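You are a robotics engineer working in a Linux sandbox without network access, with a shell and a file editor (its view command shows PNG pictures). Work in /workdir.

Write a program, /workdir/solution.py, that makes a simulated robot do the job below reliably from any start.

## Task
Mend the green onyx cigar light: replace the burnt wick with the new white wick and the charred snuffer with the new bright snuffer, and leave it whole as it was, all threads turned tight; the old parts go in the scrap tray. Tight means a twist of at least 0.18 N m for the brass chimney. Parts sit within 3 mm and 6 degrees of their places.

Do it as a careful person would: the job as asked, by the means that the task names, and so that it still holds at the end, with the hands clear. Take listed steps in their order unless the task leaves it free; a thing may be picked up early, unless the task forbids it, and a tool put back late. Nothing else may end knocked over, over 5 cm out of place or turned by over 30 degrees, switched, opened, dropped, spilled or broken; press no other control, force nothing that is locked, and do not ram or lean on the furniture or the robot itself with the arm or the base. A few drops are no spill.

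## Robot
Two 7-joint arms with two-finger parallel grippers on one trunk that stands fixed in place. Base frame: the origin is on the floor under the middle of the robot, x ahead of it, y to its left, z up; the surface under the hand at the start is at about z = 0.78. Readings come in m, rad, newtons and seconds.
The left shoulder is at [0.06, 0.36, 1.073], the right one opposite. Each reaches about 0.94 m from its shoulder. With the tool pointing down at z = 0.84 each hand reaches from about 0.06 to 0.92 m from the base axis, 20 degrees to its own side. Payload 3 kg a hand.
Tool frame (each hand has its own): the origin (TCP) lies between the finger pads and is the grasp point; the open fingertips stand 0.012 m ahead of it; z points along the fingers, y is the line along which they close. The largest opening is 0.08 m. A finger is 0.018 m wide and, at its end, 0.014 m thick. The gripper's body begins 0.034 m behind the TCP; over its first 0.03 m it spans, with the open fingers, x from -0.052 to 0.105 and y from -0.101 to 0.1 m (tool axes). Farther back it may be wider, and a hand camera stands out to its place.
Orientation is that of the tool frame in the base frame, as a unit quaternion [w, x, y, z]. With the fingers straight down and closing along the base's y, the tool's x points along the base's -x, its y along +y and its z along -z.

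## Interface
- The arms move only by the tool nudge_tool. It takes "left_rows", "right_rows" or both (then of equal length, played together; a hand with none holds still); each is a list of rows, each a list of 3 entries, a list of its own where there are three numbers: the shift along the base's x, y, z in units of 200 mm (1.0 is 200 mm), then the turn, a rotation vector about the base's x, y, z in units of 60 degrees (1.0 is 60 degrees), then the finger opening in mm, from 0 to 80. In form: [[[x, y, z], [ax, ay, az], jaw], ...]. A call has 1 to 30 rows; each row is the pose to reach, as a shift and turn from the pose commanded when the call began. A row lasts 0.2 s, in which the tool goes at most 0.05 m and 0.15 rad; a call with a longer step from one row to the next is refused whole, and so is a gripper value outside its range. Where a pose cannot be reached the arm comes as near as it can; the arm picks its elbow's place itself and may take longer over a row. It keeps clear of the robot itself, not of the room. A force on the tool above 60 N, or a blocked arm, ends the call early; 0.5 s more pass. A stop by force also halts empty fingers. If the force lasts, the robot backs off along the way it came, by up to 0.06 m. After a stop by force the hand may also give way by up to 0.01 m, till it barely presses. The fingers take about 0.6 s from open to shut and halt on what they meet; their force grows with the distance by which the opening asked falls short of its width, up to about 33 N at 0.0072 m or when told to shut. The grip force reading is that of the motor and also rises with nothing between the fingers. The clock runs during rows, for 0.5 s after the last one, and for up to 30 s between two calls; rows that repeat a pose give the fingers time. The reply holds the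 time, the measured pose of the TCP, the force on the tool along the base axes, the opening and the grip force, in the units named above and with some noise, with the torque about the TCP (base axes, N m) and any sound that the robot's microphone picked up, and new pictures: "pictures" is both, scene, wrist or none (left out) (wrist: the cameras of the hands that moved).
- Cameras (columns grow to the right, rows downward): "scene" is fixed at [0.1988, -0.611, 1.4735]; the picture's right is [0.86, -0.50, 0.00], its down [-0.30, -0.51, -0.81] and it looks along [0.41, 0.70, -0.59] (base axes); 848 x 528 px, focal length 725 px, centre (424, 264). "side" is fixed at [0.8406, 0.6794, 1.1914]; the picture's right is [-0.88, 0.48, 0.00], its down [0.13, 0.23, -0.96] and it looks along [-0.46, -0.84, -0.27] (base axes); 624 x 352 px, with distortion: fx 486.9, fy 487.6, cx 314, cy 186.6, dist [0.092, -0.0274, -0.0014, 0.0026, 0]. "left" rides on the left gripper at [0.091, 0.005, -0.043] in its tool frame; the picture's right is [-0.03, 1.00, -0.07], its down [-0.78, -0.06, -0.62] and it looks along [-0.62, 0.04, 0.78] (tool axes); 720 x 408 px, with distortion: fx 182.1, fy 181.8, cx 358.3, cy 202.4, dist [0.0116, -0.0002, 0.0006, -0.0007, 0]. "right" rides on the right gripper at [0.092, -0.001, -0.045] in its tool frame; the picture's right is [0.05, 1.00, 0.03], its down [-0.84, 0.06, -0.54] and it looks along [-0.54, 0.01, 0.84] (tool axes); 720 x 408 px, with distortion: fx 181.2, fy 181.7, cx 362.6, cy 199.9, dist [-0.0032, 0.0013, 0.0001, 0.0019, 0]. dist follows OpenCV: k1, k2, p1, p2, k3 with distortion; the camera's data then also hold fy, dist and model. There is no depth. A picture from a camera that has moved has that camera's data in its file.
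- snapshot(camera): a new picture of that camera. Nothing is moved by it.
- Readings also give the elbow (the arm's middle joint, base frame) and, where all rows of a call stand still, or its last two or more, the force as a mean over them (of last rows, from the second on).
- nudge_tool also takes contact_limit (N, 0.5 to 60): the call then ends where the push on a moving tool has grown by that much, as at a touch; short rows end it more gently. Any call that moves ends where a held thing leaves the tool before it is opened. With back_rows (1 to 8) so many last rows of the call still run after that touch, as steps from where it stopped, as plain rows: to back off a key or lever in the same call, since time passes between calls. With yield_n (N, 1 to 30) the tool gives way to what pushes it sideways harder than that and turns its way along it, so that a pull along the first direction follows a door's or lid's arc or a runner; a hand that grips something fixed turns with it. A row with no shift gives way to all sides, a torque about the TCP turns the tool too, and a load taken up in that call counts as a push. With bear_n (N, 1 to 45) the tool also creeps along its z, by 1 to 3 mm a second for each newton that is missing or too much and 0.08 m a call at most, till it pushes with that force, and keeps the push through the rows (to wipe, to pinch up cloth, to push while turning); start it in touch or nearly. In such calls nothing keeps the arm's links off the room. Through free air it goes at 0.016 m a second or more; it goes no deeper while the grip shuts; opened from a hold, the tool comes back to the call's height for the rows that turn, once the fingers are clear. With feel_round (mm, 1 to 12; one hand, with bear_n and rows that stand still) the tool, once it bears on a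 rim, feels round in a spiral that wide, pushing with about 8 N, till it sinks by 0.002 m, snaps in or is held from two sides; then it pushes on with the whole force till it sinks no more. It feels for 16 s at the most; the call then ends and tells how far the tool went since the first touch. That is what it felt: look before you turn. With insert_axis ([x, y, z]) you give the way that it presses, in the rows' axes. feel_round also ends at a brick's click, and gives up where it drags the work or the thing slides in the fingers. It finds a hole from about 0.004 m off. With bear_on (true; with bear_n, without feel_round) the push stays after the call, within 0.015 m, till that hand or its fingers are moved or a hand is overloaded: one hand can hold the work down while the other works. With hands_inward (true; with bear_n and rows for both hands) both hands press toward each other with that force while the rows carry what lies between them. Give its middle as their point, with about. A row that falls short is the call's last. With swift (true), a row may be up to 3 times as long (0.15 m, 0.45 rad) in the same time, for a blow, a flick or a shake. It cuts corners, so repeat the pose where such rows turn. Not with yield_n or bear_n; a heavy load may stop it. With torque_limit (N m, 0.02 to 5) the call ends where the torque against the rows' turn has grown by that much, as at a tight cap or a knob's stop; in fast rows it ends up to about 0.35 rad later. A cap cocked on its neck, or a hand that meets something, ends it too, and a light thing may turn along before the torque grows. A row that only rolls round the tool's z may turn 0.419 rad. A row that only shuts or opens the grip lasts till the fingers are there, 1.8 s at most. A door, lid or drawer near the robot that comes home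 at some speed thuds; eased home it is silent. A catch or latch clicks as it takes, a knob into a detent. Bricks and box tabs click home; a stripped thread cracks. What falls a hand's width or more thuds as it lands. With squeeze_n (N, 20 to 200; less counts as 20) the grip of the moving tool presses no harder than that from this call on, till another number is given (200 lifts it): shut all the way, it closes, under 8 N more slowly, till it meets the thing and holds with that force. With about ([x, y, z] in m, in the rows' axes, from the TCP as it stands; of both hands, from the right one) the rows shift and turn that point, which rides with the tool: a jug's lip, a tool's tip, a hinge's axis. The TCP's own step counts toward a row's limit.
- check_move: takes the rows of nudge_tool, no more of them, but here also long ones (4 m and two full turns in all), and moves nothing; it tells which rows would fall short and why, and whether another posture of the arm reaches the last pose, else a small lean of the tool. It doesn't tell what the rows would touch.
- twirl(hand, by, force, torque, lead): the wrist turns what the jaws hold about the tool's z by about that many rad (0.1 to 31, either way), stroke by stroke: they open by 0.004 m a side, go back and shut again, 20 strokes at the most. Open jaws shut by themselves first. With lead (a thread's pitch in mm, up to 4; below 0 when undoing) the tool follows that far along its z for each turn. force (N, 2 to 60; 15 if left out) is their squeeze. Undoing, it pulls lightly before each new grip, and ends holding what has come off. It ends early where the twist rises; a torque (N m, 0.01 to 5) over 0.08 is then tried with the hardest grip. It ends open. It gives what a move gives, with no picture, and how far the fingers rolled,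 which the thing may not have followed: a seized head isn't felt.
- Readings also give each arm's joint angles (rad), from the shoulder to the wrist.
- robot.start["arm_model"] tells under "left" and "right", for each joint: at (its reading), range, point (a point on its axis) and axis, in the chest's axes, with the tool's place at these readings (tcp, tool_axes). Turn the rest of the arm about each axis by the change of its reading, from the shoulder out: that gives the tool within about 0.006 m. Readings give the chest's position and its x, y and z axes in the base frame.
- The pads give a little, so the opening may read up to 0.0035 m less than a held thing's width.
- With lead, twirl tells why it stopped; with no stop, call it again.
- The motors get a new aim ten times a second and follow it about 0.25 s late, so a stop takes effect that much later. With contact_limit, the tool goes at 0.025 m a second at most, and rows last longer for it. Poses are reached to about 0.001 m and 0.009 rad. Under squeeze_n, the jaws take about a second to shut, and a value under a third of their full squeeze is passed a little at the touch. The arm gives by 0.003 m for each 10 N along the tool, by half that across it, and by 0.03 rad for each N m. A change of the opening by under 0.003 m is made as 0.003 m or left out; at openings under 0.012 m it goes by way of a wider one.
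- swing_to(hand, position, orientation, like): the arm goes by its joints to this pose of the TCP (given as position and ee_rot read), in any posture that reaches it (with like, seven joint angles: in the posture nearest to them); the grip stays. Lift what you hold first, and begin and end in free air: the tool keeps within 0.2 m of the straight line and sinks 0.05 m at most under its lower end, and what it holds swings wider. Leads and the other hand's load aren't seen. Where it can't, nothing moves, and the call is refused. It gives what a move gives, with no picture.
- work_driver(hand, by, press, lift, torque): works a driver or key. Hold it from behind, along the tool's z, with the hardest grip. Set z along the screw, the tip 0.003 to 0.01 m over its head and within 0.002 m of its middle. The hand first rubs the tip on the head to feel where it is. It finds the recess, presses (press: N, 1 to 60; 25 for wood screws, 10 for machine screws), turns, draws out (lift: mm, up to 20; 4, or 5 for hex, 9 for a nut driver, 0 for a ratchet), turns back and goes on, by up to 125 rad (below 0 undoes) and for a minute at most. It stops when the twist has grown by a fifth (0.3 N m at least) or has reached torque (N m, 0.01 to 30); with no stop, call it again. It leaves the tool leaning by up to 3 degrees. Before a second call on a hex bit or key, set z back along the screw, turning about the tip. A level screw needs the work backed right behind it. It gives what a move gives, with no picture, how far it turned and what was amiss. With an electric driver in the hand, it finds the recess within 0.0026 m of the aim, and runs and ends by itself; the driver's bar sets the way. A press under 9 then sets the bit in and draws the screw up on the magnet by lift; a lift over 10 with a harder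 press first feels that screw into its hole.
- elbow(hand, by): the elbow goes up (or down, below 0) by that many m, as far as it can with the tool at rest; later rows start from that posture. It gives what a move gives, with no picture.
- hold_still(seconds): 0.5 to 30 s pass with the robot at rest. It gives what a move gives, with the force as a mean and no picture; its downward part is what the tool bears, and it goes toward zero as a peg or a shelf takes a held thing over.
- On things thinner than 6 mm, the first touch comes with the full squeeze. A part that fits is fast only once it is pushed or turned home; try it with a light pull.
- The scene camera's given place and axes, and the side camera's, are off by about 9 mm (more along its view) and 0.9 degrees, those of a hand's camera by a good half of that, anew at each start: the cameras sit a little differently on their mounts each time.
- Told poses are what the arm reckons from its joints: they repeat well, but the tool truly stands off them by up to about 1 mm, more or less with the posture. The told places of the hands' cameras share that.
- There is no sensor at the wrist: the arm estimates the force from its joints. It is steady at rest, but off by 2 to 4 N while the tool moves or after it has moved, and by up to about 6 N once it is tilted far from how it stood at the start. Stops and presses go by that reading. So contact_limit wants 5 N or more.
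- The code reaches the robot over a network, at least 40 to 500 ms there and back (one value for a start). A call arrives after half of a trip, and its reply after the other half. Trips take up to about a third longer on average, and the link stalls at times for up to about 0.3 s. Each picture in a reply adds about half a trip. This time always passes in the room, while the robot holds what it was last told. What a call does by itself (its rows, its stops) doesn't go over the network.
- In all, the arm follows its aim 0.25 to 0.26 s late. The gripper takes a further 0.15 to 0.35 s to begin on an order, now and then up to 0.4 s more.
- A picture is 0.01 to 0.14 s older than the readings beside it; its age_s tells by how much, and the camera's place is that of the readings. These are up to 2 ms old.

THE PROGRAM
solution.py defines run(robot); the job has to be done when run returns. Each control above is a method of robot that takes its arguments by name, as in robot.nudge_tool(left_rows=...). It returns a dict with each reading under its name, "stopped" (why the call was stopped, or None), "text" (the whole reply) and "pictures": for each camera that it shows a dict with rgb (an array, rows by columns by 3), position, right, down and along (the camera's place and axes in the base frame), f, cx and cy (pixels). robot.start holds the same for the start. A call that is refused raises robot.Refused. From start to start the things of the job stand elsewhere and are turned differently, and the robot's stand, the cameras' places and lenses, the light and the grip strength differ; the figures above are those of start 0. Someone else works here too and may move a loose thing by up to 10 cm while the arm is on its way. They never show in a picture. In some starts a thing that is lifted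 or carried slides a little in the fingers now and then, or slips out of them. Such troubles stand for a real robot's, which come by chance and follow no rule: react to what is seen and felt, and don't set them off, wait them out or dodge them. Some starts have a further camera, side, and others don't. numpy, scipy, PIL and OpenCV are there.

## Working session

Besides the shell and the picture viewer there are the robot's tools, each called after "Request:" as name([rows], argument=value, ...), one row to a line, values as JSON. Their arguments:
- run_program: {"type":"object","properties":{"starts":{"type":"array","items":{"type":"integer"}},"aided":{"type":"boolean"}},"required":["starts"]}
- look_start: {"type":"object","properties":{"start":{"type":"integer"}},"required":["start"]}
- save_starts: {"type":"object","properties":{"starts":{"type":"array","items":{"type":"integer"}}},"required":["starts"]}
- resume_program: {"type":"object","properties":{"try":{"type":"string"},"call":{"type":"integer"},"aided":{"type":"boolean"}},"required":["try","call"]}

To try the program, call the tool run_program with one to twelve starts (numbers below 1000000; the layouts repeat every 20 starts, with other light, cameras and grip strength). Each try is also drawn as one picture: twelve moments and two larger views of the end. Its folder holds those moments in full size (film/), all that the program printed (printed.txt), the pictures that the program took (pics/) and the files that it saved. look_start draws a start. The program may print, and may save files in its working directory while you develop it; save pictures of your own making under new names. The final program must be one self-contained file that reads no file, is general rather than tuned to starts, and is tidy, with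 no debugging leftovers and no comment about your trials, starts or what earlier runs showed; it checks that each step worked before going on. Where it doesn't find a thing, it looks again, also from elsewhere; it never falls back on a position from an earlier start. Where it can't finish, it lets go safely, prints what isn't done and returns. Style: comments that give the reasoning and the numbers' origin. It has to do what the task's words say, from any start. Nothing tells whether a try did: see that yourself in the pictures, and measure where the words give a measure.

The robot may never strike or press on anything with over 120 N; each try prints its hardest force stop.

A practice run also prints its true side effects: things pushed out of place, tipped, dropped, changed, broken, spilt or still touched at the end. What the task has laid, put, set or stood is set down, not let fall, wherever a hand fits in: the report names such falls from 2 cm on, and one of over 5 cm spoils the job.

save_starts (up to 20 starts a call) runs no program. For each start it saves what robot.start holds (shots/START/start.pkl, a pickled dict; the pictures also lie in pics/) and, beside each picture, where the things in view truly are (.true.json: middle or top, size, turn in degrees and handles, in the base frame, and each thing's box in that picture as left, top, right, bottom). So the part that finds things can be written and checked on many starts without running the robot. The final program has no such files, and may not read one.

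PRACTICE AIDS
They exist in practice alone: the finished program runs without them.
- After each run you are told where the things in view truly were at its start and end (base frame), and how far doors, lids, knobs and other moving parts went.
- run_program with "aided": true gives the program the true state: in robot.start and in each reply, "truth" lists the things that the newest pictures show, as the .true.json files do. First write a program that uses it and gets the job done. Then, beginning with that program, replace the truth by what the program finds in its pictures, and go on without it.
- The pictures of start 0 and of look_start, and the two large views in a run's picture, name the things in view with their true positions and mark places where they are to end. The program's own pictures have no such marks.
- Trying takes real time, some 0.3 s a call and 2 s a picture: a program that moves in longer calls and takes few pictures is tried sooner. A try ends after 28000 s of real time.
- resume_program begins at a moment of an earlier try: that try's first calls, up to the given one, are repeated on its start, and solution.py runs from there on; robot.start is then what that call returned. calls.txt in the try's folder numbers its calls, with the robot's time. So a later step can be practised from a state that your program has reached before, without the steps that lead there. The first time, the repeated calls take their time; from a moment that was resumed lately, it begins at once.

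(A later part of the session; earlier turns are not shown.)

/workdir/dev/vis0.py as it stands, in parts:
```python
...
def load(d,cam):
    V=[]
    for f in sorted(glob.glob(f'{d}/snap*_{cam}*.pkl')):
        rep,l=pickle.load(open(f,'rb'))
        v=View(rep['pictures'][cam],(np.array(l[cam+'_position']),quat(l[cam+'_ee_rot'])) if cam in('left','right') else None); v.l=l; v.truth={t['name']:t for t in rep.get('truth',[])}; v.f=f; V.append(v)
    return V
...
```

```bash
cd /workdir; mkdir -p src
cat > src/10_geometry.py <<'E'
import itertools

import cv2
import numpy as np
from scipy.optimize import least_squares
from scipy.spatial.transform import Rotation

MM = 0.001
DEG = np.pi / 180
X, Y, Z = np.eye(3)


class Trouble(Exception):
    """A step did not work; it may be tried again after a fresh look."""


# ---------------------------------------------------------------- geometry

def unit(v):
    v = np.asarray(v, float)
    return v / np.maximum(np.linalg.norm(v, axis=-1, keepdims=True), 1e-12)


def turn(vector):
    """The rotation matrix of a rotation vector."""
    return cv2.Rodrigues(np.asarray(vector, float))[0]


def turn_vector(matrix):
    return Rotation.from_matrix(matrix).as_rotvec()


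def angle_between(a, b):
    return float(np.arctan2(np.linalg.norm(np.cross(a, b)), np.dot(a, b)))


def shortest_turn(a, b):
    """The rotation vector that takes direction a to direction b."""
    axis = np.cross(a, b)
    if np.linalg.norm(axis) < 1e-9:
        axis = np.cross(a, X if abs(a[0]) < 0.9 else Y)
    return unit(axis) * angle_between(a, b)


def heading(azimuth):
    return np.array([np.cos(azimuth), np.sin(azimuth), 0.0])


def grid(*ranges):
    """All combinations of the given coordinates, one to a row."""
    return np.stack(np.meshgrid(*ranges, indexing="ij"), -1).reshape(-1, len(ranges))


class Pose:
    """A frame: its origin p and its axes, the columns of R."""

    def __init__(self, p=(0, 0, 0), R=np.eye(3)):
        self.p = np.array(p, float)
        self.R = np.array(R, float)

    def __mul__(self, other):
        return Pose(self.p + self.R @ other.p, self.R @ other.R)

    def __add__(self, shift):
        return Pose(self.p + shift, self.R)

    def inverse(self):
        return Pose(-self.R.T @ self.p, self.R.T)

    def outer(self, points):
        """Points given in this frame, in the frame around it."""
        return np.asarray(points) @ self.R.T + self.p

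    def inner(self, points):
        """Points given in the frame around this one, in this frame."""
        return (np.asarray(points) - self.p) @ self.R

    @property
    def axis(self):
        return self.R[:, 2]

    @property
    def tilt(self):
        return angle_between(self.axis, Z)

    @property
    def yaw(self):
        return float(np.arctan2(self.R[1, 0], self.R[0, 0]))


def tool_down(azimuth, lean=0.0, sideways=0.0):
    """Tool axes with the fingers down and the hand's camera toward azimuth.

    With lean above 0 the wrist leans toward that azimuth, which lowers the
    camera; sideways rocks the hand along its closing line.
    """
    return (turn(Z * azimuth) @ turn(Y * lean) @ turn(X * sideways)
            @ np.diag([1.0, -1.0, -1.0]))


def between(a, b, step=0.04, whole_turns=0):
    """Poses on the straight way from a to b, each one row of nudge_tool apart.

    The tool's z swings the short way while the tool rolls about it; the roll
    may take the long way round (whole_turns), away from the wrist's stop.
    """
    swing = shortest_turn(a.axis, b.axis)
    rest = (turn(swing) @ a.R).T @ b.R
    roll = np.arctan2(rest[1, 0], rest[0, 0]) + 2 * np.pi * whole_turns
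    # A row may turn by 0.15 rad; the two turns can add up.
    count = int(np.ceil(max(np.linalg.norm(b.p - a.p) / step,
                            (np.linalg.norm(swing) + abs(roll)) / 0.145, 1)))
    return [Pose(a.p + t * (b.p - a.p), turn(t * swing) @ a.R @ turn(t * roll * Z))
            for t in np.arange(1, count + 1) / count]

E
cat > src/20_arm.py <<'E'

# -------------------------------------------------------------- kinematics

class Arm:
    """The joints of one arm: which poses it reaches, and in what posture."""

    LIMIT_MARGIN = 0.10     # rad that every joint keeps from its stops

    def __init__(self, model, chest):
        self.zero = np.array(model["at"])
        self.low, self.high = np.array(model["range"]).T
        self.points = chest.outer(model["point"])
        self.axes = unit(np.array(model["axis"]) @ chest.R.T)
        self.tool = chest * Pose(model["tcp"], np.array(model["tool_axes"]).T)
        self.cross = np.array([np.cross(np.eye(3), axis) for axis in self.axes])
        self.shoulder = self.points[0]

    def forward(self, q):
        """For rows of joint angles: TCPs, tool axes, joint points, joint axes."""
        R, shift = np.tile(np.eye(3), (len(q), 1, 1)), np.zeros((len(q), 3))
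        points, axes = [], []
        for i, K in enumerate(self.cross):
            points.append(R @ self.points[i] + shift)
            axes.append(R @ self.axes[i])
            angle = (q[:, i] - self.zero[i])[:, None, None]
            R = R @ (np.eye(3) + np.sin(angle) * K + (1 - np.cos(angle)) * (K @ K))
            shift = points[-1] - R @ self.points[i]
        return R @ self.tool.p + shift, R @ self.tool.R, np.stack(points, 1), np.stack(axes, 1)

    def _step(self, q, p, R, ease=0.0):
        """One damped least-squares step toward p, R; also how far off q was.

        With ease, the spare freedom is spent on lowering the strain.
        """
        tcp, tool, points, axes = self.forward(q)
        lever = 0.3     # m: weighs a turn against a shift
        error = np.hstack([p - tcp, lever * turn_vector(R @ tool.transpose(0, 2, 1))])
        Jt = np.concatenate([np.cross(axes, tcp[:, None] - points), lever * axes], 2)
        J = Jt.transpose(0, 2, 1)
        drift = np.clip(-ease * (self._strains(q + 1e-4) - self._strains(q)) / 1e-4, -0.3, 0.3)
        wanted = error[..., None] - J @ drift[..., None]
        dq = drift + (Jt @ np.linalg.solve(J @ Jt + 2e-4 * np.eye(6), wanted))[..., 0]
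        dq /= np.maximum(1, np.abs(dq).max(1, keepdims=True) / 0.6)
        return np.clip(q + dq, self.low, self.high), np.linalg.norm(error, axis=1)

    def _strains(self, q):
        """A cost for each joint: nearness to a stop, a dropped elbow, a rolled forearm."""
        room = np.minimum(q - self.low, self.high - q)
        return 4 * np.maximum(0.6 - room, 0) ** 2 + np.array([0, 0, 0.5, 0, 0.05, 0, 0]) * q ** 2

    def strain(self, q):
        return self._strains(q).sum(-1)

    def _sound(self, q):
        """Off the stops, and bent at the elbow (it is straight at 0.47 rad)."""
        room = np.minimum(q - self.low, self.high - q).min(1)
        return (room > self.LIMIT_MARGIN) & (q[:, 3] > 0.75)

    def postures(self, poses):
        """The easiest posture for each pose and its strain (inf: out of reach)."""
        wrists = [(0.0, 0.8), (1.4, 1.3), (-1.4, 1.3)]     # first guesses for joints 5 and 6
        p = np.repeat([pose.p for pose in poses], len(wrists), 0)
        R = np.repeat([pose.R for pose in poses], len(wrists), 0)
        q = np.array([[0, 0.3, 0, 1.9, a, b, 0] for a, b in wrists] * len(poses))
        reach = p - 0.2 * R[:, :, 2] - self.shoulder
        q[:, 0] = np.arctan2(reach[:, 1], reach[:, 0]) * self.axes[0, 2]
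        middle = (self.low[6] + self.high[6]) / 2
        for i in range(32):
            if i % 4 == 0 and i < 16:
                # Let the last joint take up the roll at once, by either way round.
                _, tool, _, axes = self.forward(q)
                rest = tool.transpose(0, 2, 1) @ R
                roll = np.arctan2(rest[:, 1, 0] - rest[:, 0, 1], rest[:, 0, 0] + rest[:, 1, 1])
                q[:, 6] += roll * (axes[:, 6] * tool[:, :, 2]).sum(1)
                q[:, 6] = (q[:, 6] - middle + np.pi) % (2 * np.pi) + middle - np.pi
            q, error = self._step(q, p, R, ease=0.3 if i < 27 else 0.0)
        strain = np.where((error < MM) & self._sound(q), self.strain(q), np.inf)
        best = strain.reshape(len(poses), -1).argmin(1) + np.arange(len(poses)) * len(wrists)
        return q[best], strain[best]

    def follow(self, q, path):
        """The postures along a path from q, or None where the arm would jam."""
        q, postures = np.array([q]), []
        for pose in path:
            for _ in range(3):
                q, error = self._step(q, pose.p, pose.R)
            if error[0] > 3 * MM or np.minimum(q - self.low, self.high - q).min() < 0.02:
                return None
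            postures.append(q[0])
        return postures

    def links(self, q):
        """Centres of balls, LINK_RADIUS wide, that cover the wrist and forearm."""
        points = self.forward(np.array([q]))[2][0]
        return points[5] + np.linspace(0, 1, 7)[:, None] * (points[3] - points[5])

E
cat > /tmp/a.py <<'E'
import sys,pickle,glob,time
exec(open('src/10_geometry.py').read()+open('src/20_arm.py').read())
np.set_printoptions(suppress=True,precision=2,linewidth=200)
d=pickle.load(open('shots/11/start.pkl','rb')); arm=Arm(d['arm_model']['right'],Pose(d['chest position'],np.array(d['chest axes']).T))
def P(l): q=l['right_ee_rot']; return Pose(l['right_position'],Rotation.from_quat(q,scalar_first=True).as_matrix())
prev=d
for f in sorted(glob.glob('runs/004_start11/snap*right.pkl')):
    l=pickle.load(open(f,'rb'))[1]
    q=arm.follow(prev['right_joint angles'],between(P(prev),P(l)))
    print(np.array(l['right_joint angles']),q and q[-1],*arm.postures([P(l)])); prev=l
L=np.array([.6,-.05,.85]); t=time.time()
for lean in (0,35,50,-45,-70,-90):
    print(lean,arm.postures([Pose(L,tool_down(a*DEG,lean*DEG)) for a in range(0,360,20)])[1])
print(time.time()-t)
E
python3 /tmp/a.py
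```

```text
[ 0.24 -0.06  0.19  2.22  0.09  1.15  0.38] [ 0.24 -0.06  0.19  2.22  0.09  1.15  0.38] [[ 0.43 -0.06 -0.    2.22  0.08  1.15  0.39]] [0.]
[ 0.2  -0.05  0.13  2.26 -0.12  1.06 -0.65] [ 0.21 -0.05  0.13  2.26 -0.12  1.06 -0.65] [[ 0.34 -0.05 -0.    2.26 -0.12  1.06 -0.64]] [0.]
[ 0.26  0.02  0.19  2.24 -0.34  0.89 -1.43] [ 0.26  0.02  0.18  2.24 -0.34  0.89 -1.43] [[ 0.45  0.02  0.    2.24 -0.34  0.89 -1.43]] [0.01]
[ 0.21 -0.28  0.4   2.47 -0.08  0.9   1.44] [ 0.2  -0.28  0.4   2.47 -0.08  0.9   1.43] [[ 0.53 -0.26  0.08  2.46 -0.19  0.91  1.52]] [0.01]
[0.15 0.36 0.25 1.68 0.11 1.6  0.38] [0.13 0.36 0.27 1.68 0.11 1.6  0.39] [[0.36 0.35 0.01 1.68 0.18 1.61 0.33]] [0.]
[ 0.28 -0.53  0.22  2.84  0.26  0.48 -0.24] [ 0.24 -0.54  0.26  2.84  0.3   0.49 -0.26] [[ 0.44 -0.52  0.04  2.85  0.07  0.47 -0.1 ]] [0.67]
[ 0.27  0.09  0.36  2.33 -1.5   0.45  1.94] [-1.07 -0.57  1.71  2.48 -0.22 -0.02  1.06] [[ 0.64  0.08 -0.02  2.33 -1.48  0.42  1.93]] [0.93]
[ 2.01  0.96 -1.46  2.43 -0.83 -0.27  1.89] None [[ 0.84  0.18 -0.17  2.32 -1.88  0.53 -3.65]] [inf]
[ 2.17  0.94 -1.47  2.57 -0.55 -0.23  1.65] [ 2.16  0.96 -1.52  2.53 -0.83 -0.24  1.92] [[ 0.83  0.1  -0.09  2.42 -1.85  0.61 -3.65]] [inf]
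[ 2.15  1.03 -1.39  2.58 -0.48 -0.28  1.7 ] [ 2.16  1.03 -1.39  2.58 -0.49 -0.28  1.71] [[ 0.89  0.18 -0.13  2.43 -1.92  0.64 -3.65]] [inf]
0 [0.   0.   0.09 0.63  inf 0.25 0.01 0.   0.   0.   0.   0.   0.   0.   0.   0.   0.   0.  ]
35 [0.   0.   0.1  0.53  inf  inf 1.17 0.41 0.32 0.29 0.35 0.17 0.11 0.07 0.05 0.03 0.02 0.01]
50 [0.01  inf  inf 0.73  inf  inf  inf  inf 0.57 0.94 1.41 0.78 0.21 0.13 0.07 0.04 0.02 0.01]
-45 [0.18 0.43 0.41 0.18 0.11 0.07 0.04 0.02 0.01 0.   0.   0.   0.   0.01 0.02 0.04 0.07 0.11]
-70 [0.28  inf  inf 0.28 0.17 0.1  0.06 0.04  inf  inf  inf  inf  inf  inf 0.04 0.06 0.1  0.17]
-90 [0.31  inf  inf 0.31 0.19 0.12 0.08 0.11  inf  inf  inf  inf  inf  inf 0.1  0.08 0.12 0.19]
0.10134267807006836
```

```bash
cd /workdir && ls && ls dev src runs | head -100
```

```text
dev
pics
runs
shots
solution.py
src
start0
v
dev:
head1.py
lib0.py
mont.py
vis0.py

runs:
002_start0
003_start12
004_start11
005_start11
006_start11
007_start11
008_start11
009_start11
010_start11
011_start11
012_start11
013_start11
014_start11

src:
10_geometry.py
20_arm.py
```

```bash
cd /workdir && cat src/10_geometry.py src/20_arm.py
```

```text
import itertools

import cv2
import numpy as np
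from scipy.optimize import least_squares
from scipy.spatial.transform import Rotation

MM = 0.001
DEG = np.pi / 180
X, Y, Z = np.eye(3)


class Trouble(Exception):
    """A step did not work; it may be tried again after a fresh look."""


# ---------------------------------------------------------------- geometry

def unit(v):
    v = np.asarray(v, float)
    return v / np.maximum(np.linalg.norm(v, axis=-1, keepdims=True), 1e-12)


def turn(vector):
    """The rotation matrix of a rotation vector."""
    return cv2.Rodrigues(np.asarray(vector, float))[0]


def turn_vector(matrix):
    return Rotation.from_matrix(matrix).as_rotvec()


def angle_between(a, b):
    return float(np.arctan2(np.linalg.norm(np.cross(a, b)), np.dot(a, b)))


def shortest_turn(a, b):
    """The rotation vector that takes direction a to direction b."""
    axis = np.cross(a, b)
    if np.linalg.norm(axis) < 1e-9:
        axis = np.cross(a, X if abs(a[0]) < 0.9 else Y)
    return unit(axis) * angle_between(a, b)


def heading(azimuth):
    return np.array([np.cos(azimuth), np.sin(azimuth), 0.0])


def grid(*ranges):
    """All combinations of the given coordinates, one to a row."""
    return np.stack(np.meshgrid(*ranges, indexing="ij"), -1).reshape(-1, len(ranges))


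class Pose:
    """A frame: its origin p and its axes, the columns of R."""

    def __init__(self, p=(0, 0, 0), R=np.eye(3)):
        self.p = np.array(p, float)
        self.R = np.array(R, float)

    def __mul__(self, other):
        return Pose(self.p + self.R @ other.p, self.R @ other.R)

    def __add__(self, shift):
        return Pose(self.p + shift, self.R)

    def inverse(self):
        return Pose(-self.R.T @ self.p, self.R.T)

    def outer(self, points):
        """Points given in this frame, in the frame around it."""
        return np.asarray(points) @ self.R.T + self.p

    def inner(self, points):
        """Points given in the frame around this one, in this frame."""
        return (np.asarray(points) - self.p) @ self.R

    @property
    def axis(self):
        return self.R[:, 2]

    @property
    def tilt(self):
        return angle_between(self.axis, Z)

    @property
    def yaw(self):
        return float(np.arctan2(self.R[1, 0], self.R[0, 0]))


def tool_down(azimuth, lean=0.0, sideways=0.0):
    """Tool axes with the fingers down and the hand's camera toward azimuth.

    With lean above 0 the wrist leans toward that azimuth, which lowers the
    camera; sideways rocks the hand along its closing line.
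    """
    return (turn(Z * azimuth) @ turn(Y * lean) @ turn(X * sideways)
            @ np.diag([1.0, -1.0, -1.0]))


def between(a, b, step=0.04, whole_turns=0):
    """Poses on the straight way from a to b, each one row of nudge_tool apart.

    The tool's z swings the short way while the tool rolls about it; the roll
    may take the long way round (whole_turns), away from the wrist's stop.
    """
    swing = shortest_turn(a.axis, b.axis)
    rest = (turn(swing) @ a.R).T @ b.R
    roll = np.arctan2(rest[1, 0], rest[0, 0]) + 2 * np.pi * whole_turns
    # A row may turn by 0.15 rad; the two turns can add up.
    count = int(np.ceil(max(np.linalg.norm(b.p - a.p) / step,
                            (np.linalg.norm(swing) + abs(roll)) / 0.145, 1)))
    return [Pose(a.p + t * (b.p - a.p), turn(t * swing) @ a.R @ turn(t * roll * Z))
            for t in np.arange(1, count + 1) / count]


# -------------------------------------------------------------- kinematics

class Arm:
    """The joints of one arm: which poses it reaches, and in what posture."""

    LIMIT_MARGIN = 0.10     # rad that every joint keeps from its stops

    def __init__(self, model, chest):
        self.zero = np.array(model["at"])
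        self.low, self.high = np.array(model["range"]).T
        self.points = chest.outer(model["point"])
        self.axes = unit(np.array(model["axis"]) @ chest.R.T)
        self.tool = chest * Pose(model["tcp"], np.array(model["tool_axes"]).T)
        self.cross = np.array([np.cross(np.eye(3), axis) for axis in self.axes])
        self.shoulder = self.points[0]

    def forward(self, q):
        """For rows of joint angles: TCPs, tool axes, joint points, joint axes."""
        R, shift = np.tile(np.eye(3), (len(q), 1, 1)), np.zeros((len(q), 3))
        points, axes = [], []
        for i, K in enumerate(self.cross):
            points.append(R @ self.points[i] + shift)
            axes.append(R @ self.axes[i])
            angle = (q[:, i] - self.zero[i])[:, None, None]
            R = R @ (np.eye(3) + np.sin(angle) * K + (1 - np.cos(angle)) * (K @ K))
            shift = points[-1] - R @ self.points[i]
        return R @ self.tool.p + shift, R @ self.tool.R, np.stack(points, 1), np.stack(axes, 1)

    def _step(self, q, p, R, ease=0.0):
        """One damped least-squares step toward p, R; also how far off q was.

        With ease, the spare freedom is spent on lowering the strain.
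        """
        tcp, tool, points, axes = self.forward(q)
        lever = 0.3     # m: weighs a turn against a shift
        error = np.hstack([p - tcp, lever * turn_vector(R @ tool.transpose(0, 2, 1))])
        Jt = np.concatenate([np.cross(axes, tcp[:, None] - points), lever * axes], 2)
        J = Jt.transpose(0, 2, 1)
        drift = np.clip(-ease * (self._strains(q + 1e-4) - self._strains(q)) / 1e-4, -0.3, 0.3)
        wanted = error[..., None] - J @ drift[..., None]
        dq = drift + (Jt @ np.linalg.solve(J @ Jt + 2e-4 * np.eye(6), wanted))[..., 0]
        dq /= np.maximum(1, np.abs(dq).max(1, keepdims=True) / 0.6)
        return np.clip(q + dq, self.low, self.high), np.linalg.norm(error, axis=1)

    def _strains(self, q):
        """A cost for each joint: nearness to a stop, a dropped elbow, a rolled forearm."""
        room = np.minimum(q - self.low, self.high - q)
        return 4 * np.maximum(0.6 - room, 0) ** 2 + np.array([0, 0, 0.5, 0, 0.05, 0, 0]) * q ** 2

    def strain(self, q):
        return self._strains(q).sum(-1)

    def _sound(self, q):
        """Off the stops, and bent at the elbow (it is straight at 0.47 rad)."""
        room = np.minimum(q - self.low, self.high - q).min(1)
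        return (room > self.LIMIT_MARGIN) & (q[:, 3] > 0.75)

    def postures(self, poses):
        """The easiest posture for each pose and its strain (inf: out of reach)."""
        wrists = [(0.0, 0.8), (1.4, 1.3), (-1.4, 1.3)]     # first guesses for joints 5 and 6
        p = np.repeat([pose.p for pose in poses], len(wrists), 0)
        R = np.repeat([pose.R for pose in poses], len(wrists), 0)
        q = np.array([[0, 0.3, 0, 1.9, a, b, 0] for a, b in wrists] * len(poses))
        reach = p - 0.2 * R[:, :, 2] - self.shoulder
        q[:, 0] = np.arctan2(reach[:, 1], reach[:, 0]) * self.axes[0, 2]
        middle = (self.low[6] + self.high[6]) / 2
        for i in range(32):
            if i % 4 == 0 and i < 16:
                # Let the last joint take up the roll at once, by either way round.
                _, tool, _, axes = self.forward(q)
                rest = tool.transpose(0, 2, 1) @ R
                roll = np.arctan2(rest[:, 1, 0] - rest[:, 0, 1], rest[:, 0, 0] + rest[:, 1, 1])
                q[:, 6] += roll * (axes[:, 6] * tool[:, :, 2]).sum(1)
                q[:, 6] = (q[:, 6] - middle + np.pi) % (2 * np.pi) + middle - np.pi
            q, error = self._step(q, p, R, ease=0.3 if i < 27 else 0.0)
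        strain = np.where((error < MM) & self._sound(q), self.strain(q), np.inf)
        best = strain.reshape(len(poses), -1).argmin(1) + np.arange(len(poses)) * len(wrists)
        return q[best], strain[best]

    def follow(self, q, path):
        """The postures along a path from q, or None where the arm would jam."""
        q, postures = np.array([q]), []
        for pose in path:
            for _ in range(3):
                q, error = self._step(q, pose.p, pose.R)
            if error[0] > 3 * MM or np.minimum(q - self.low, self.high - q).min() < 0.02:
                return None
            postures.append(q[0])
        return postures

    def links(self, q):
        """Centres of balls, LINK_RADIUS wide, that cover the wrist and forearm."""
        points = self.forward(np.array([q]))[2][0]
        return points[5] + np.linspace(0, 1, 7)[:, None] * (points[3] - points[5])
```

```bash
cd /workdir && cat dev/vis0.py dev/lib0.py dev/mont.py
```

```text
import numpy as np, cv2, pickle, glob, itertools
from scipy.spatial.transform import Rotation as Rot
from scipy.optimize import least_squares
from lib0 import quat, rv
class View:
    def __init__(s,pic,tool=None):
        s.rgb=pic['rgb']; s.p0=np.array(pic['position'],float)
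        u,_,vt=np.linalg.svd(np.array([pic['right'],pic['down'],pic['along']],float).T); s.R0=u@vt
        s.p,s.R=s.p0,s.R0
        s.K=np.array([[pic['f'],0,pic['cx']],[0,pic.get('fy',pic['f']),pic['cy']],[0,0,1.]]); s.d=np.array(pic.get('dist',np.zeros(5)),float); s.tool=tool
    def fix(s,x): s.p=s.p0+s.R0@x[:3]; s.R=s.R0@rv(x[3:6])
    def proj(s,P):
        q=(np.asarray(P)-s.p)@s.R; z=np.maximum(q[...,2],1e-4); x=q[...,0]/z;y=q[...,1]/z; r2=x*x+y*y
        k1,k2,p1,p2,k3=s.d; g=1+r2*(k1+r2*(k2+r2*k3))
        uv=np.stack([(x*g+2*p1*x*y+p2*(r2+2*x*x))*s.K[0,0]+s.K[0,2],(y*g+p1*(r2+2*y*y)+2*p2*x*y)*s.K[1,1]+s.K[1,2]],-1)
        uv[r2>2.6]=-1000
        return uv
    def local(s,uv):
        n=cv2.undistortPointsIter(np.asarray(uv,float).reshape(-1,1,2),s.K,s.d,None,None,(3,30,1e-4)).reshape(-1,2)
        d=np.c_[n,np.ones(len(n))]; return d/np.linalg.norm(d,axis=1)[:,None]
    def plane(s,o,ex,ey,nx,ny):
        P=np.asarray(o)+np.arange(nx)[None,:,None]*np.asarray(ex)+np.arange(ny)[:,None,None]*np.asarray(ey)
        uv=s.proj(P).astype(np.float32)
        ok=(uv[...,0]>2)&(uv[...,1]>2)&(uv[...,0]<s.rgb.shape[1]-3)&(uv[...,1]<s.rgb.shape[0]-3)
        return cv2.remap(s.rgb,uv,None,cv2.INTER_CUBIC),ok
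def load(d,cam):
    V=[]
    for f in sorted(glob.glob(f'{d}/snap*_{cam}*.pkl')):
        rep,l=pickle.load(open(f,'rb'))
        v=View(rep['pictures'][cam],(np.array(l[cam+'_position']),quat(l[cam+'_ee_rot'])) if cam in('left','right') else None); v.l=l; v.truth={t['name']:t for t in rep.get('truth',[])}; v.f=f; V.append(v)
    return V
def calib(V,c,mode='both'):
    sift=cv2.SIFT_create(contrastThreshold=0.012,enable_precise_upscale=True); M=[]
    for m in ('ortho','raw'):
        if mode not in(m,'both'): continue
        F=[]
        for v in V:
            if m=='ortho':
                o=np.array(c)+[-.25,-.35,0]; im,ok=v.plane(o,[.001,0,0],[0,.001,0],600,650)
                k,d=sift.detectAndCompute(cv2.cvtColor(im,cv2.COLOR_RGB2GRAY),cv2.erode(ok.astype(np.uint8),np.ones((15,15))))
                P=o+np.c_[np.array([x.pt for x in k])*.001,np.zeros(len(k))]; r=(P-v.p)@v.R; r/=np.linalg.norm(r,axis=1)[:,None]
            else:
                k,d=sift.detectAndCompute(cv2.cvtColor(v.rgb,cv2.COLOR_RGB2GRAY),None); r=v.local([x.pt for x in k])
            F.append((r,d))
        for i,j in itertools.combinations(range(len(V)),2):
            for a,b in cv2.BFMatcher().knnMatch(F[i][1],F[j][1],k=2):
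                ra,rb=F[i][0][a.queryIdx],F[j][0][a.trainIdx]
                if a.distance<.75*b.distance and min(ra[2],rb[2])>.55: M.append((i,j,*ra,*rb))
    M=np.array(M); I=M[:,0].astype(int);J=M[:,1].astype(int)
    R0=np.array([v.R0 for v in V]);P0=np.array([v.p0 for v in V])
    def res(x):
        R=R0@rv(x[3:]); P=P0+R0@x[:3]
        a=np.einsum('nij,nj->ni',R[I],M[:,2:5]);b=np.einsum('nij,nj->ni',R[J],M[:,5:8]);t=P[J]-P[I]
        return (np.cross(a,b)*t).sum(1)/np.sqrt((np.cross(a,t)**2).sum(1)+(np.cross(b,t)**2).sum(1))
    x=np.zeros(6)
    for g,sc in((.08,.01),(.02,.003),(.008,.002)):
        k=abs(res(x))<g; x=least_squares(lambda x:res(x)[k],x,loss='cauchy',f_scale=sc).x
    print(mode,len(M),k.sum(),np.round(x[:3]*1000,2),np.round(np.degrees(x[3:]),2),'med',np.median(abs(res(x)[k])).round(5))
    return x
import numpy as np, cv2, pickle, time
from scipy.spatial.transform import Rotation as Rot
def quat(q): return Rot.from_quat([q[1],q[2],q[3],q[0]]).as_matrix()
def rv(v): return Rot.from_rotvec(np.asarray(v,float)).as_matrix()
DOWN=np.diag([-1.,1,-1])
def down(yaw=0,tilt=0): return rv([0,0,np.radians(yaw)])@rv([0,np.radians(tilt),0])@DOWN
class A:
    def __init__(s,robot):
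        s.r=robot; s.last=robot.start; s.jaw={h:robot.start[h+'_finger_gap']*1000 if robot.start[h+'_gripper_force']<5 else 0 for h in('left','right')}; s.truth={}; s.note(robot.start); s.n=0
    def note(s,rep):
        if 'right_position' in rep: s.last=rep
        t=rep.get('truth') or []
        if isinstance(t,dict): t=t['things']
        for x in t: s.truth[x['name']]=x
        return rep
    def pose(s,h): return np.array(s.last[h+'_position']),quat(s.last[h+'_ee_rot'])
    def go(s,h,p=None,R=None,jaw=None,step=0.04,hold=0,**kw):
        p0,R0=s.pose(h)
        d=np.zeros(3) if p is None else np.asarray(p)-p0
        w=np.zeros(3) if R is None else Rot.from_matrix(R@R0.T).as_rotvec()
        if jaw is not None: s.jaw[h]=jaw
        n=int(max(1,np.ceil(np.linalg.norm(d)/step),np.ceil(np.linalg.norm(w)/0.14)))
        rows=[[list(d*i/n/0.2),list(w*i/n/np.radians(60)),min(80,s.jaw[h])] for i in list(range(1,n+1))+[n]*hold]
        if len(rows)>30:
            r=s.note(s.r.nudge_tool(**{h+'_rows':rows[:30]},**kw))
            if r['stopped']: return r
            return s.go(h,p,R,jaw,step,hold,**kw)
        r=s.note(s.r.nudge_tool(**{h+'_rows':rows},**kw))
        if r['stopped']: print('STOP',r['stopped'])
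        return r
    def show(s,h,tag=''):
        l=s.last; print(tag,l['time'],l[h+'_position'],l[h+'_ee_rot'],'F',l[h+'_contact_force'],'T',l[h+'_wrist_torque'],'gap',l[h+'_finger_gap'],l[h+'_gripper_force'],l['stopped'])
    def snap(s,c,tag=''):
        rep=s.note(s.r.snapshot(camera=c)); s.n+=1
        pickle.dump((rep,{k:v for k,v in s.last.items() if k!='pictures'}),open(f'snap{s.n:02d}_{c}{tag}.pkl','wb'))
        return rep
CAM=np.array([0.092,0,-0.045])
def lean(az,t,camdown=True):
    """hand leans back toward azimuth az by t"""
    return down(az-180,-t) if camdown else down(az,t)
def boxes(g):
    g=g/2
    B=[(-15,15,-101,101,-60,-34),(-21,21,-102,102,-100,-50),(-52,-20,-16,16,-82,-44),(72,110,-16,16,-82,-44),(20,80,-6,6,-100,-66),(-44,44,-44,44,-260,-100),(-30,30,-88,88,-155,-105)]
    for s in(1,-1):
        for b in((9,g,g+14,-10,12),(10,g,g+20,-22,-10),(10.5,g,g+26,-34,-22)): B.append((-b[0],b[0],*sorted((s*b[1],s*b[2])),b[3],b[4]))
    return np.array(B,float).reshape(-1,3,2)/1000
def cloud(p,R,g):
    P=np.vstack([np.stack(np.meshgrid(*[np.linspace(a,b,int((b-a)/.006)+2) for a,b in B]),-1).reshape(-1,3) for B in boxes(g)]); return P@R.T+p
def clear(p,R,g,P):
    B=boxes(g); q=((P-p)@R)[:,None]; d=np.maximum(B[:,:,0]-q,q-B[:,:,1])
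    return (np.linalg.norm(np.maximum(d,0),axis=2)+np.minimum(d.max(2),0)).min(0).round(4)*1000
"""mont.py out cols scale file[:x0,y0,x1,y1] ..."""
import sys,cv2,numpy as np
out,cols,sc=sys.argv[1],int(sys.argv[2]),float(sys.argv[3]); ims=[]
for a in sys.argv[4:]:
    f,*c=a.split(':'); im=cv2.imread(f)
    if c:
        x0,y0,x1,y1=map(int,c[0].split(',')); im=im[y0:y1,x0:x1]
    s=float(c[1]) if len(c)>1 else sc
    im=cv2.resize(im,None,fx=s,fy=s,interpolation=cv2.INTER_CUBIC if s>1 else cv2.INTER_AREA)
    cv2.putText(im,f.split('/')[-1][:-4],(3,14),0,0.5,(0,0,255),1); ims.append(im)
H=max(i.shape[0] for i in ims);W=max(i.shape[1] for i in ims)
ims=[cv2.copyMakeBorder(i,0,H-i.shape[0],0,W-i.shape[1],0) for i in ims]
while len(ims)%cols: ims.append(ims[0]*0)
cv2.imwrite(out,np.vstack([np.hstack(ims[i:i+cols]) for i in range(0,len(ims),cols)]))
```

```bash
cd /workdir && cat solution.py | sed -n 50,140p; ls runs/002_start0 runs/002_start0/pics runs/014_start11; cat shots/0/pics/*scene.true.json | head -c 2500; ls v | head -80
```

```text
    B=boxes(g); q=((P-p)@R)[:,None]; d=np.maximum(B[:,:,0]-q,q-B[:,:,1])
    return (np.linalg.norm(np.maximum(d,0),axis=2)+np.minimum(d.max(2),0)).min(0).round(4)*1000
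Z=np.array([0,0,1.])
def brief(r): return ' | '.join(l for l in r['text'].split('\n') if not l.startswith(('left_','chest','right_j','right_el','right_ee')))
def run(robot):
    a=A(robot); h='right'; o='left'; a.snap(h); print(brief(robot.start))
    T=a.truth; b=T['onyx cigar light body']
    L=np.array(b['centre']); L[2]=b['foot_top_z'][0]; s=1.0875; yaw=b['yaw']+90
    def tr(tag):
        a.snap(h); print(tag,[(n[:5],T[n]['centre'],T[n]['yaw'],T[n]['tilt']) for n in T if any(k in n for k in('burnt','onyx','collar'))])
    def step(d):
        r=a.note(robot.nudge_tool(right_rows=[[list(Z*d/.2),[0,0,0],0]]*3)); print(r['right_position'][2],r['right_contact_force'],r['right_finger_gap'],r.get('heard'),r['stopped'])
    L[:2]=[.5296,-.0281]
    R=down(90); a.go(h,L+.15*Z,R,jaw=30)
    a.go(h,L+(.078+.012)*Z,R,hold=1); a.go(h,L+(.078+.012)*Z,R); a.go(h,jaw=0,squeeze_n=200); tr('grip')
    a.go(h,L+.13*Z,step=.005); tr('lift')
    P=L+[-.1,-.06,0]
    a.go(h,P+.13*Z); a.go(h,P+.10*Z,down(0)); 
    P=L+[0,-.1,0]; a.go(h,P+.13*Z,R); a.go(h,P+.03*Z,R);a.go(h,P+.01*Z,step=.003,contact_limit=5); a.go(h,jaw=35); a.go(h,P+.04*Z); tr('put'); a.go(h,P+[0,.04,.07]); tr('put'); a.go(h,P+.13*Z)
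    a.go(h,L+.13*Z,R,jaw=25); a.go(h,L+(.078+.012)*Z,R,hold=1); a.go(h,L+(.078+.012)*Z,R); tr('at'); a.go(h,jaw=0); 
    for i in range(4): step(.0015)
    tr('lift')
    if T['onyx cigar light body']['centre'][2]>b['centre'][2]+.001: return
    a.go(h,L+.15*Z,step=.005); tr('lift')
    a.go(o,L+[-.1,.3,.25],lean(120,55),jaw=80); a.go(o,L+[-.09,.16,.11]-lean(120,55)@CAM); a.snap(o)
runs/002_start0:
calls.txt
film
film.png
pics
printed.txt
snap01_right.pkl
snap02_right.pkl
snap03_right.pkl
snap04_right.pkl
snap05_right.pkl
snap06_scene.pkl
snap07_right.pkl
snap08_right.pkl
snap09_right.pkl
snap10_scene.pkl
snap11_right.pkl
solution.py

runs/002_start0/pics:
000_left.json
000_left.png
000_right.json
000_right.png
000_scene.json
000_scene.png
000_side.json
000_side.png
002_right.json
002_right.png
004_right.json
004_right.png
007_right.json
007_right.png
009_right.json
009_right.png
013_right.json
013_right.png
014_scene.json
014_scene.png
016_right.json
016_right.png
019_right.json
019_right.png
022_right.json
022_right.png
023_scene.json
023_scene.png
025_right.json
025_right.png

runs/014_start11:
calls.txt
film
film.png
pics
printed.txt
snap01_right.pkl
snap02_right.pkl
snap03_right.pkl
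snap04_right.pkl
snap05_right.pkl
snap06_right.pkl
snap07_right.pkl
snap08_right.pkl
snap09_left.pkl
solution.py
{"time_s": 0.0, "things": [{"name": "white wick", "centre": [0.594, -0.194, 0.8], "size": [0.016, 0.016, 0.06], "yaw": 13.0, "tilt": 90, "foot_top_z": [0.79, 0.809], "box": [514, 431, 556, 463]}, {"name": "brass chimney", "centre": [0.549, -0.019, 0.876], "size": [0.031, 0.031, 0.04], "yaw": -91.0, "tilt": 0, "foot_top_z": [0.856, 0.896], "box": [414, 314, 439, 346]}, {"name": "bright snuffer", "centre": [0.598, -0.135, 0.809], "size": [0.03, 0.03, 0.035], "yaw": -81.0, "tilt": 0, "foot_top_z": [0.792, 0.827], "box": [496, 395, 521, 424]}, {"name": "charred snuffer", "centre": [0.549, -0.019, 0.907], "size": [0.03, 0.03, 0.035], "yaw": -91.0, "tilt": 0, "foot_top_z": [0.89, 0.925], "box": [414, 294, 439, 321]}, {"name": "scrap", "top": [0.427, -0.009, 0.796], "size": [0.094, 0.125], "yaw": -168.0}, {"name": "cotton swab", "centre": [0.678, -0.368, 0.867], "size": [0.005, 0.005, 0.163], "yaw": 131.0, "tilt": 172, "foot_top_z": [0.786, 0.949], "box": [710, 429, 725, 518]}, {"name": "cotton swab", "centre": [0.716, -0.358, 0.867], "size": [0.005, 0.005, 0.163], "yaw": 131.0, "tilt": 172, "foot_top_z": [0.786, 0.949], "box": [716, 412, 768, 493]}, {"name": "cotton swab", "centre": [0.663, -0.404, 0.867], "size": [0.005, 0.005, 0.163], "yaw": 131.0, "tilt": 172, "foot_top_z": [0.786, 0.949], "box": [727, 468, 771, 528]}, {"name": "small screwdriver", "centre": [0.736, -0.329, 0.851], "size": [0.013, 0.013, 0.125], "yaw": -29.0, "tilt": 0, "foot_top_z": [0.788, 0.914], "box": [709, 403, 741, 468]}, {"name": "wooden tool block", "centre": [0.697, -0.363, 0.802], "size": [0.054, 0.139, 0.044], "yaw": -49.0, "tilt": 0, "foot_top_z": [0.78, 0.823], "box": [679, 448, 742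, 528]}, {"name": "toothbrush", "centre": [0.728, -0.251, 0.789], "size": [0.202, 0.016, 0.018], "yaw": -26.0, "tilt": 0, "foot_top_z": [0.78, 0.798], "handles": [[0.691, -0.234, 0.784]], "box": [569, 429, 736, 453]}, {"name": "yellow polishing cloth", "centre": [0.75, 0.075, 0.781], "corners": [[0.837, -0.028, 0.781], [0.851, 0.166, 0.781], [0.657, 0.181, 0.781], [0.643, -0.013, 0.781]], "top_z": 0.782, "own_corners": [[0.657, 0.181, 0.781], [0.643, -0.013, 0.781], [0.837, -0.028, 0.781], [0.851, 0.166, 0.781]], "lies_open": 1.0, "box": [422, 244, 598, 351]}, {"name": "onyx cigar light body", "centre": [0.549, -0.019, 0.835], "size": [0.084, 0.084, 0.087], "yaw": -91.0, "tilt": 0, "foot_top_z": [0.792, 0.879], "box": [384, 328, 471, 403]}, {"name": "felt polishing block", "centre": [0.825, -0.102, 0.a.jpg
all.jpg
sc0.jpg
sc1.jpg
sc2.jpg
sc3.jpg
z.png
```

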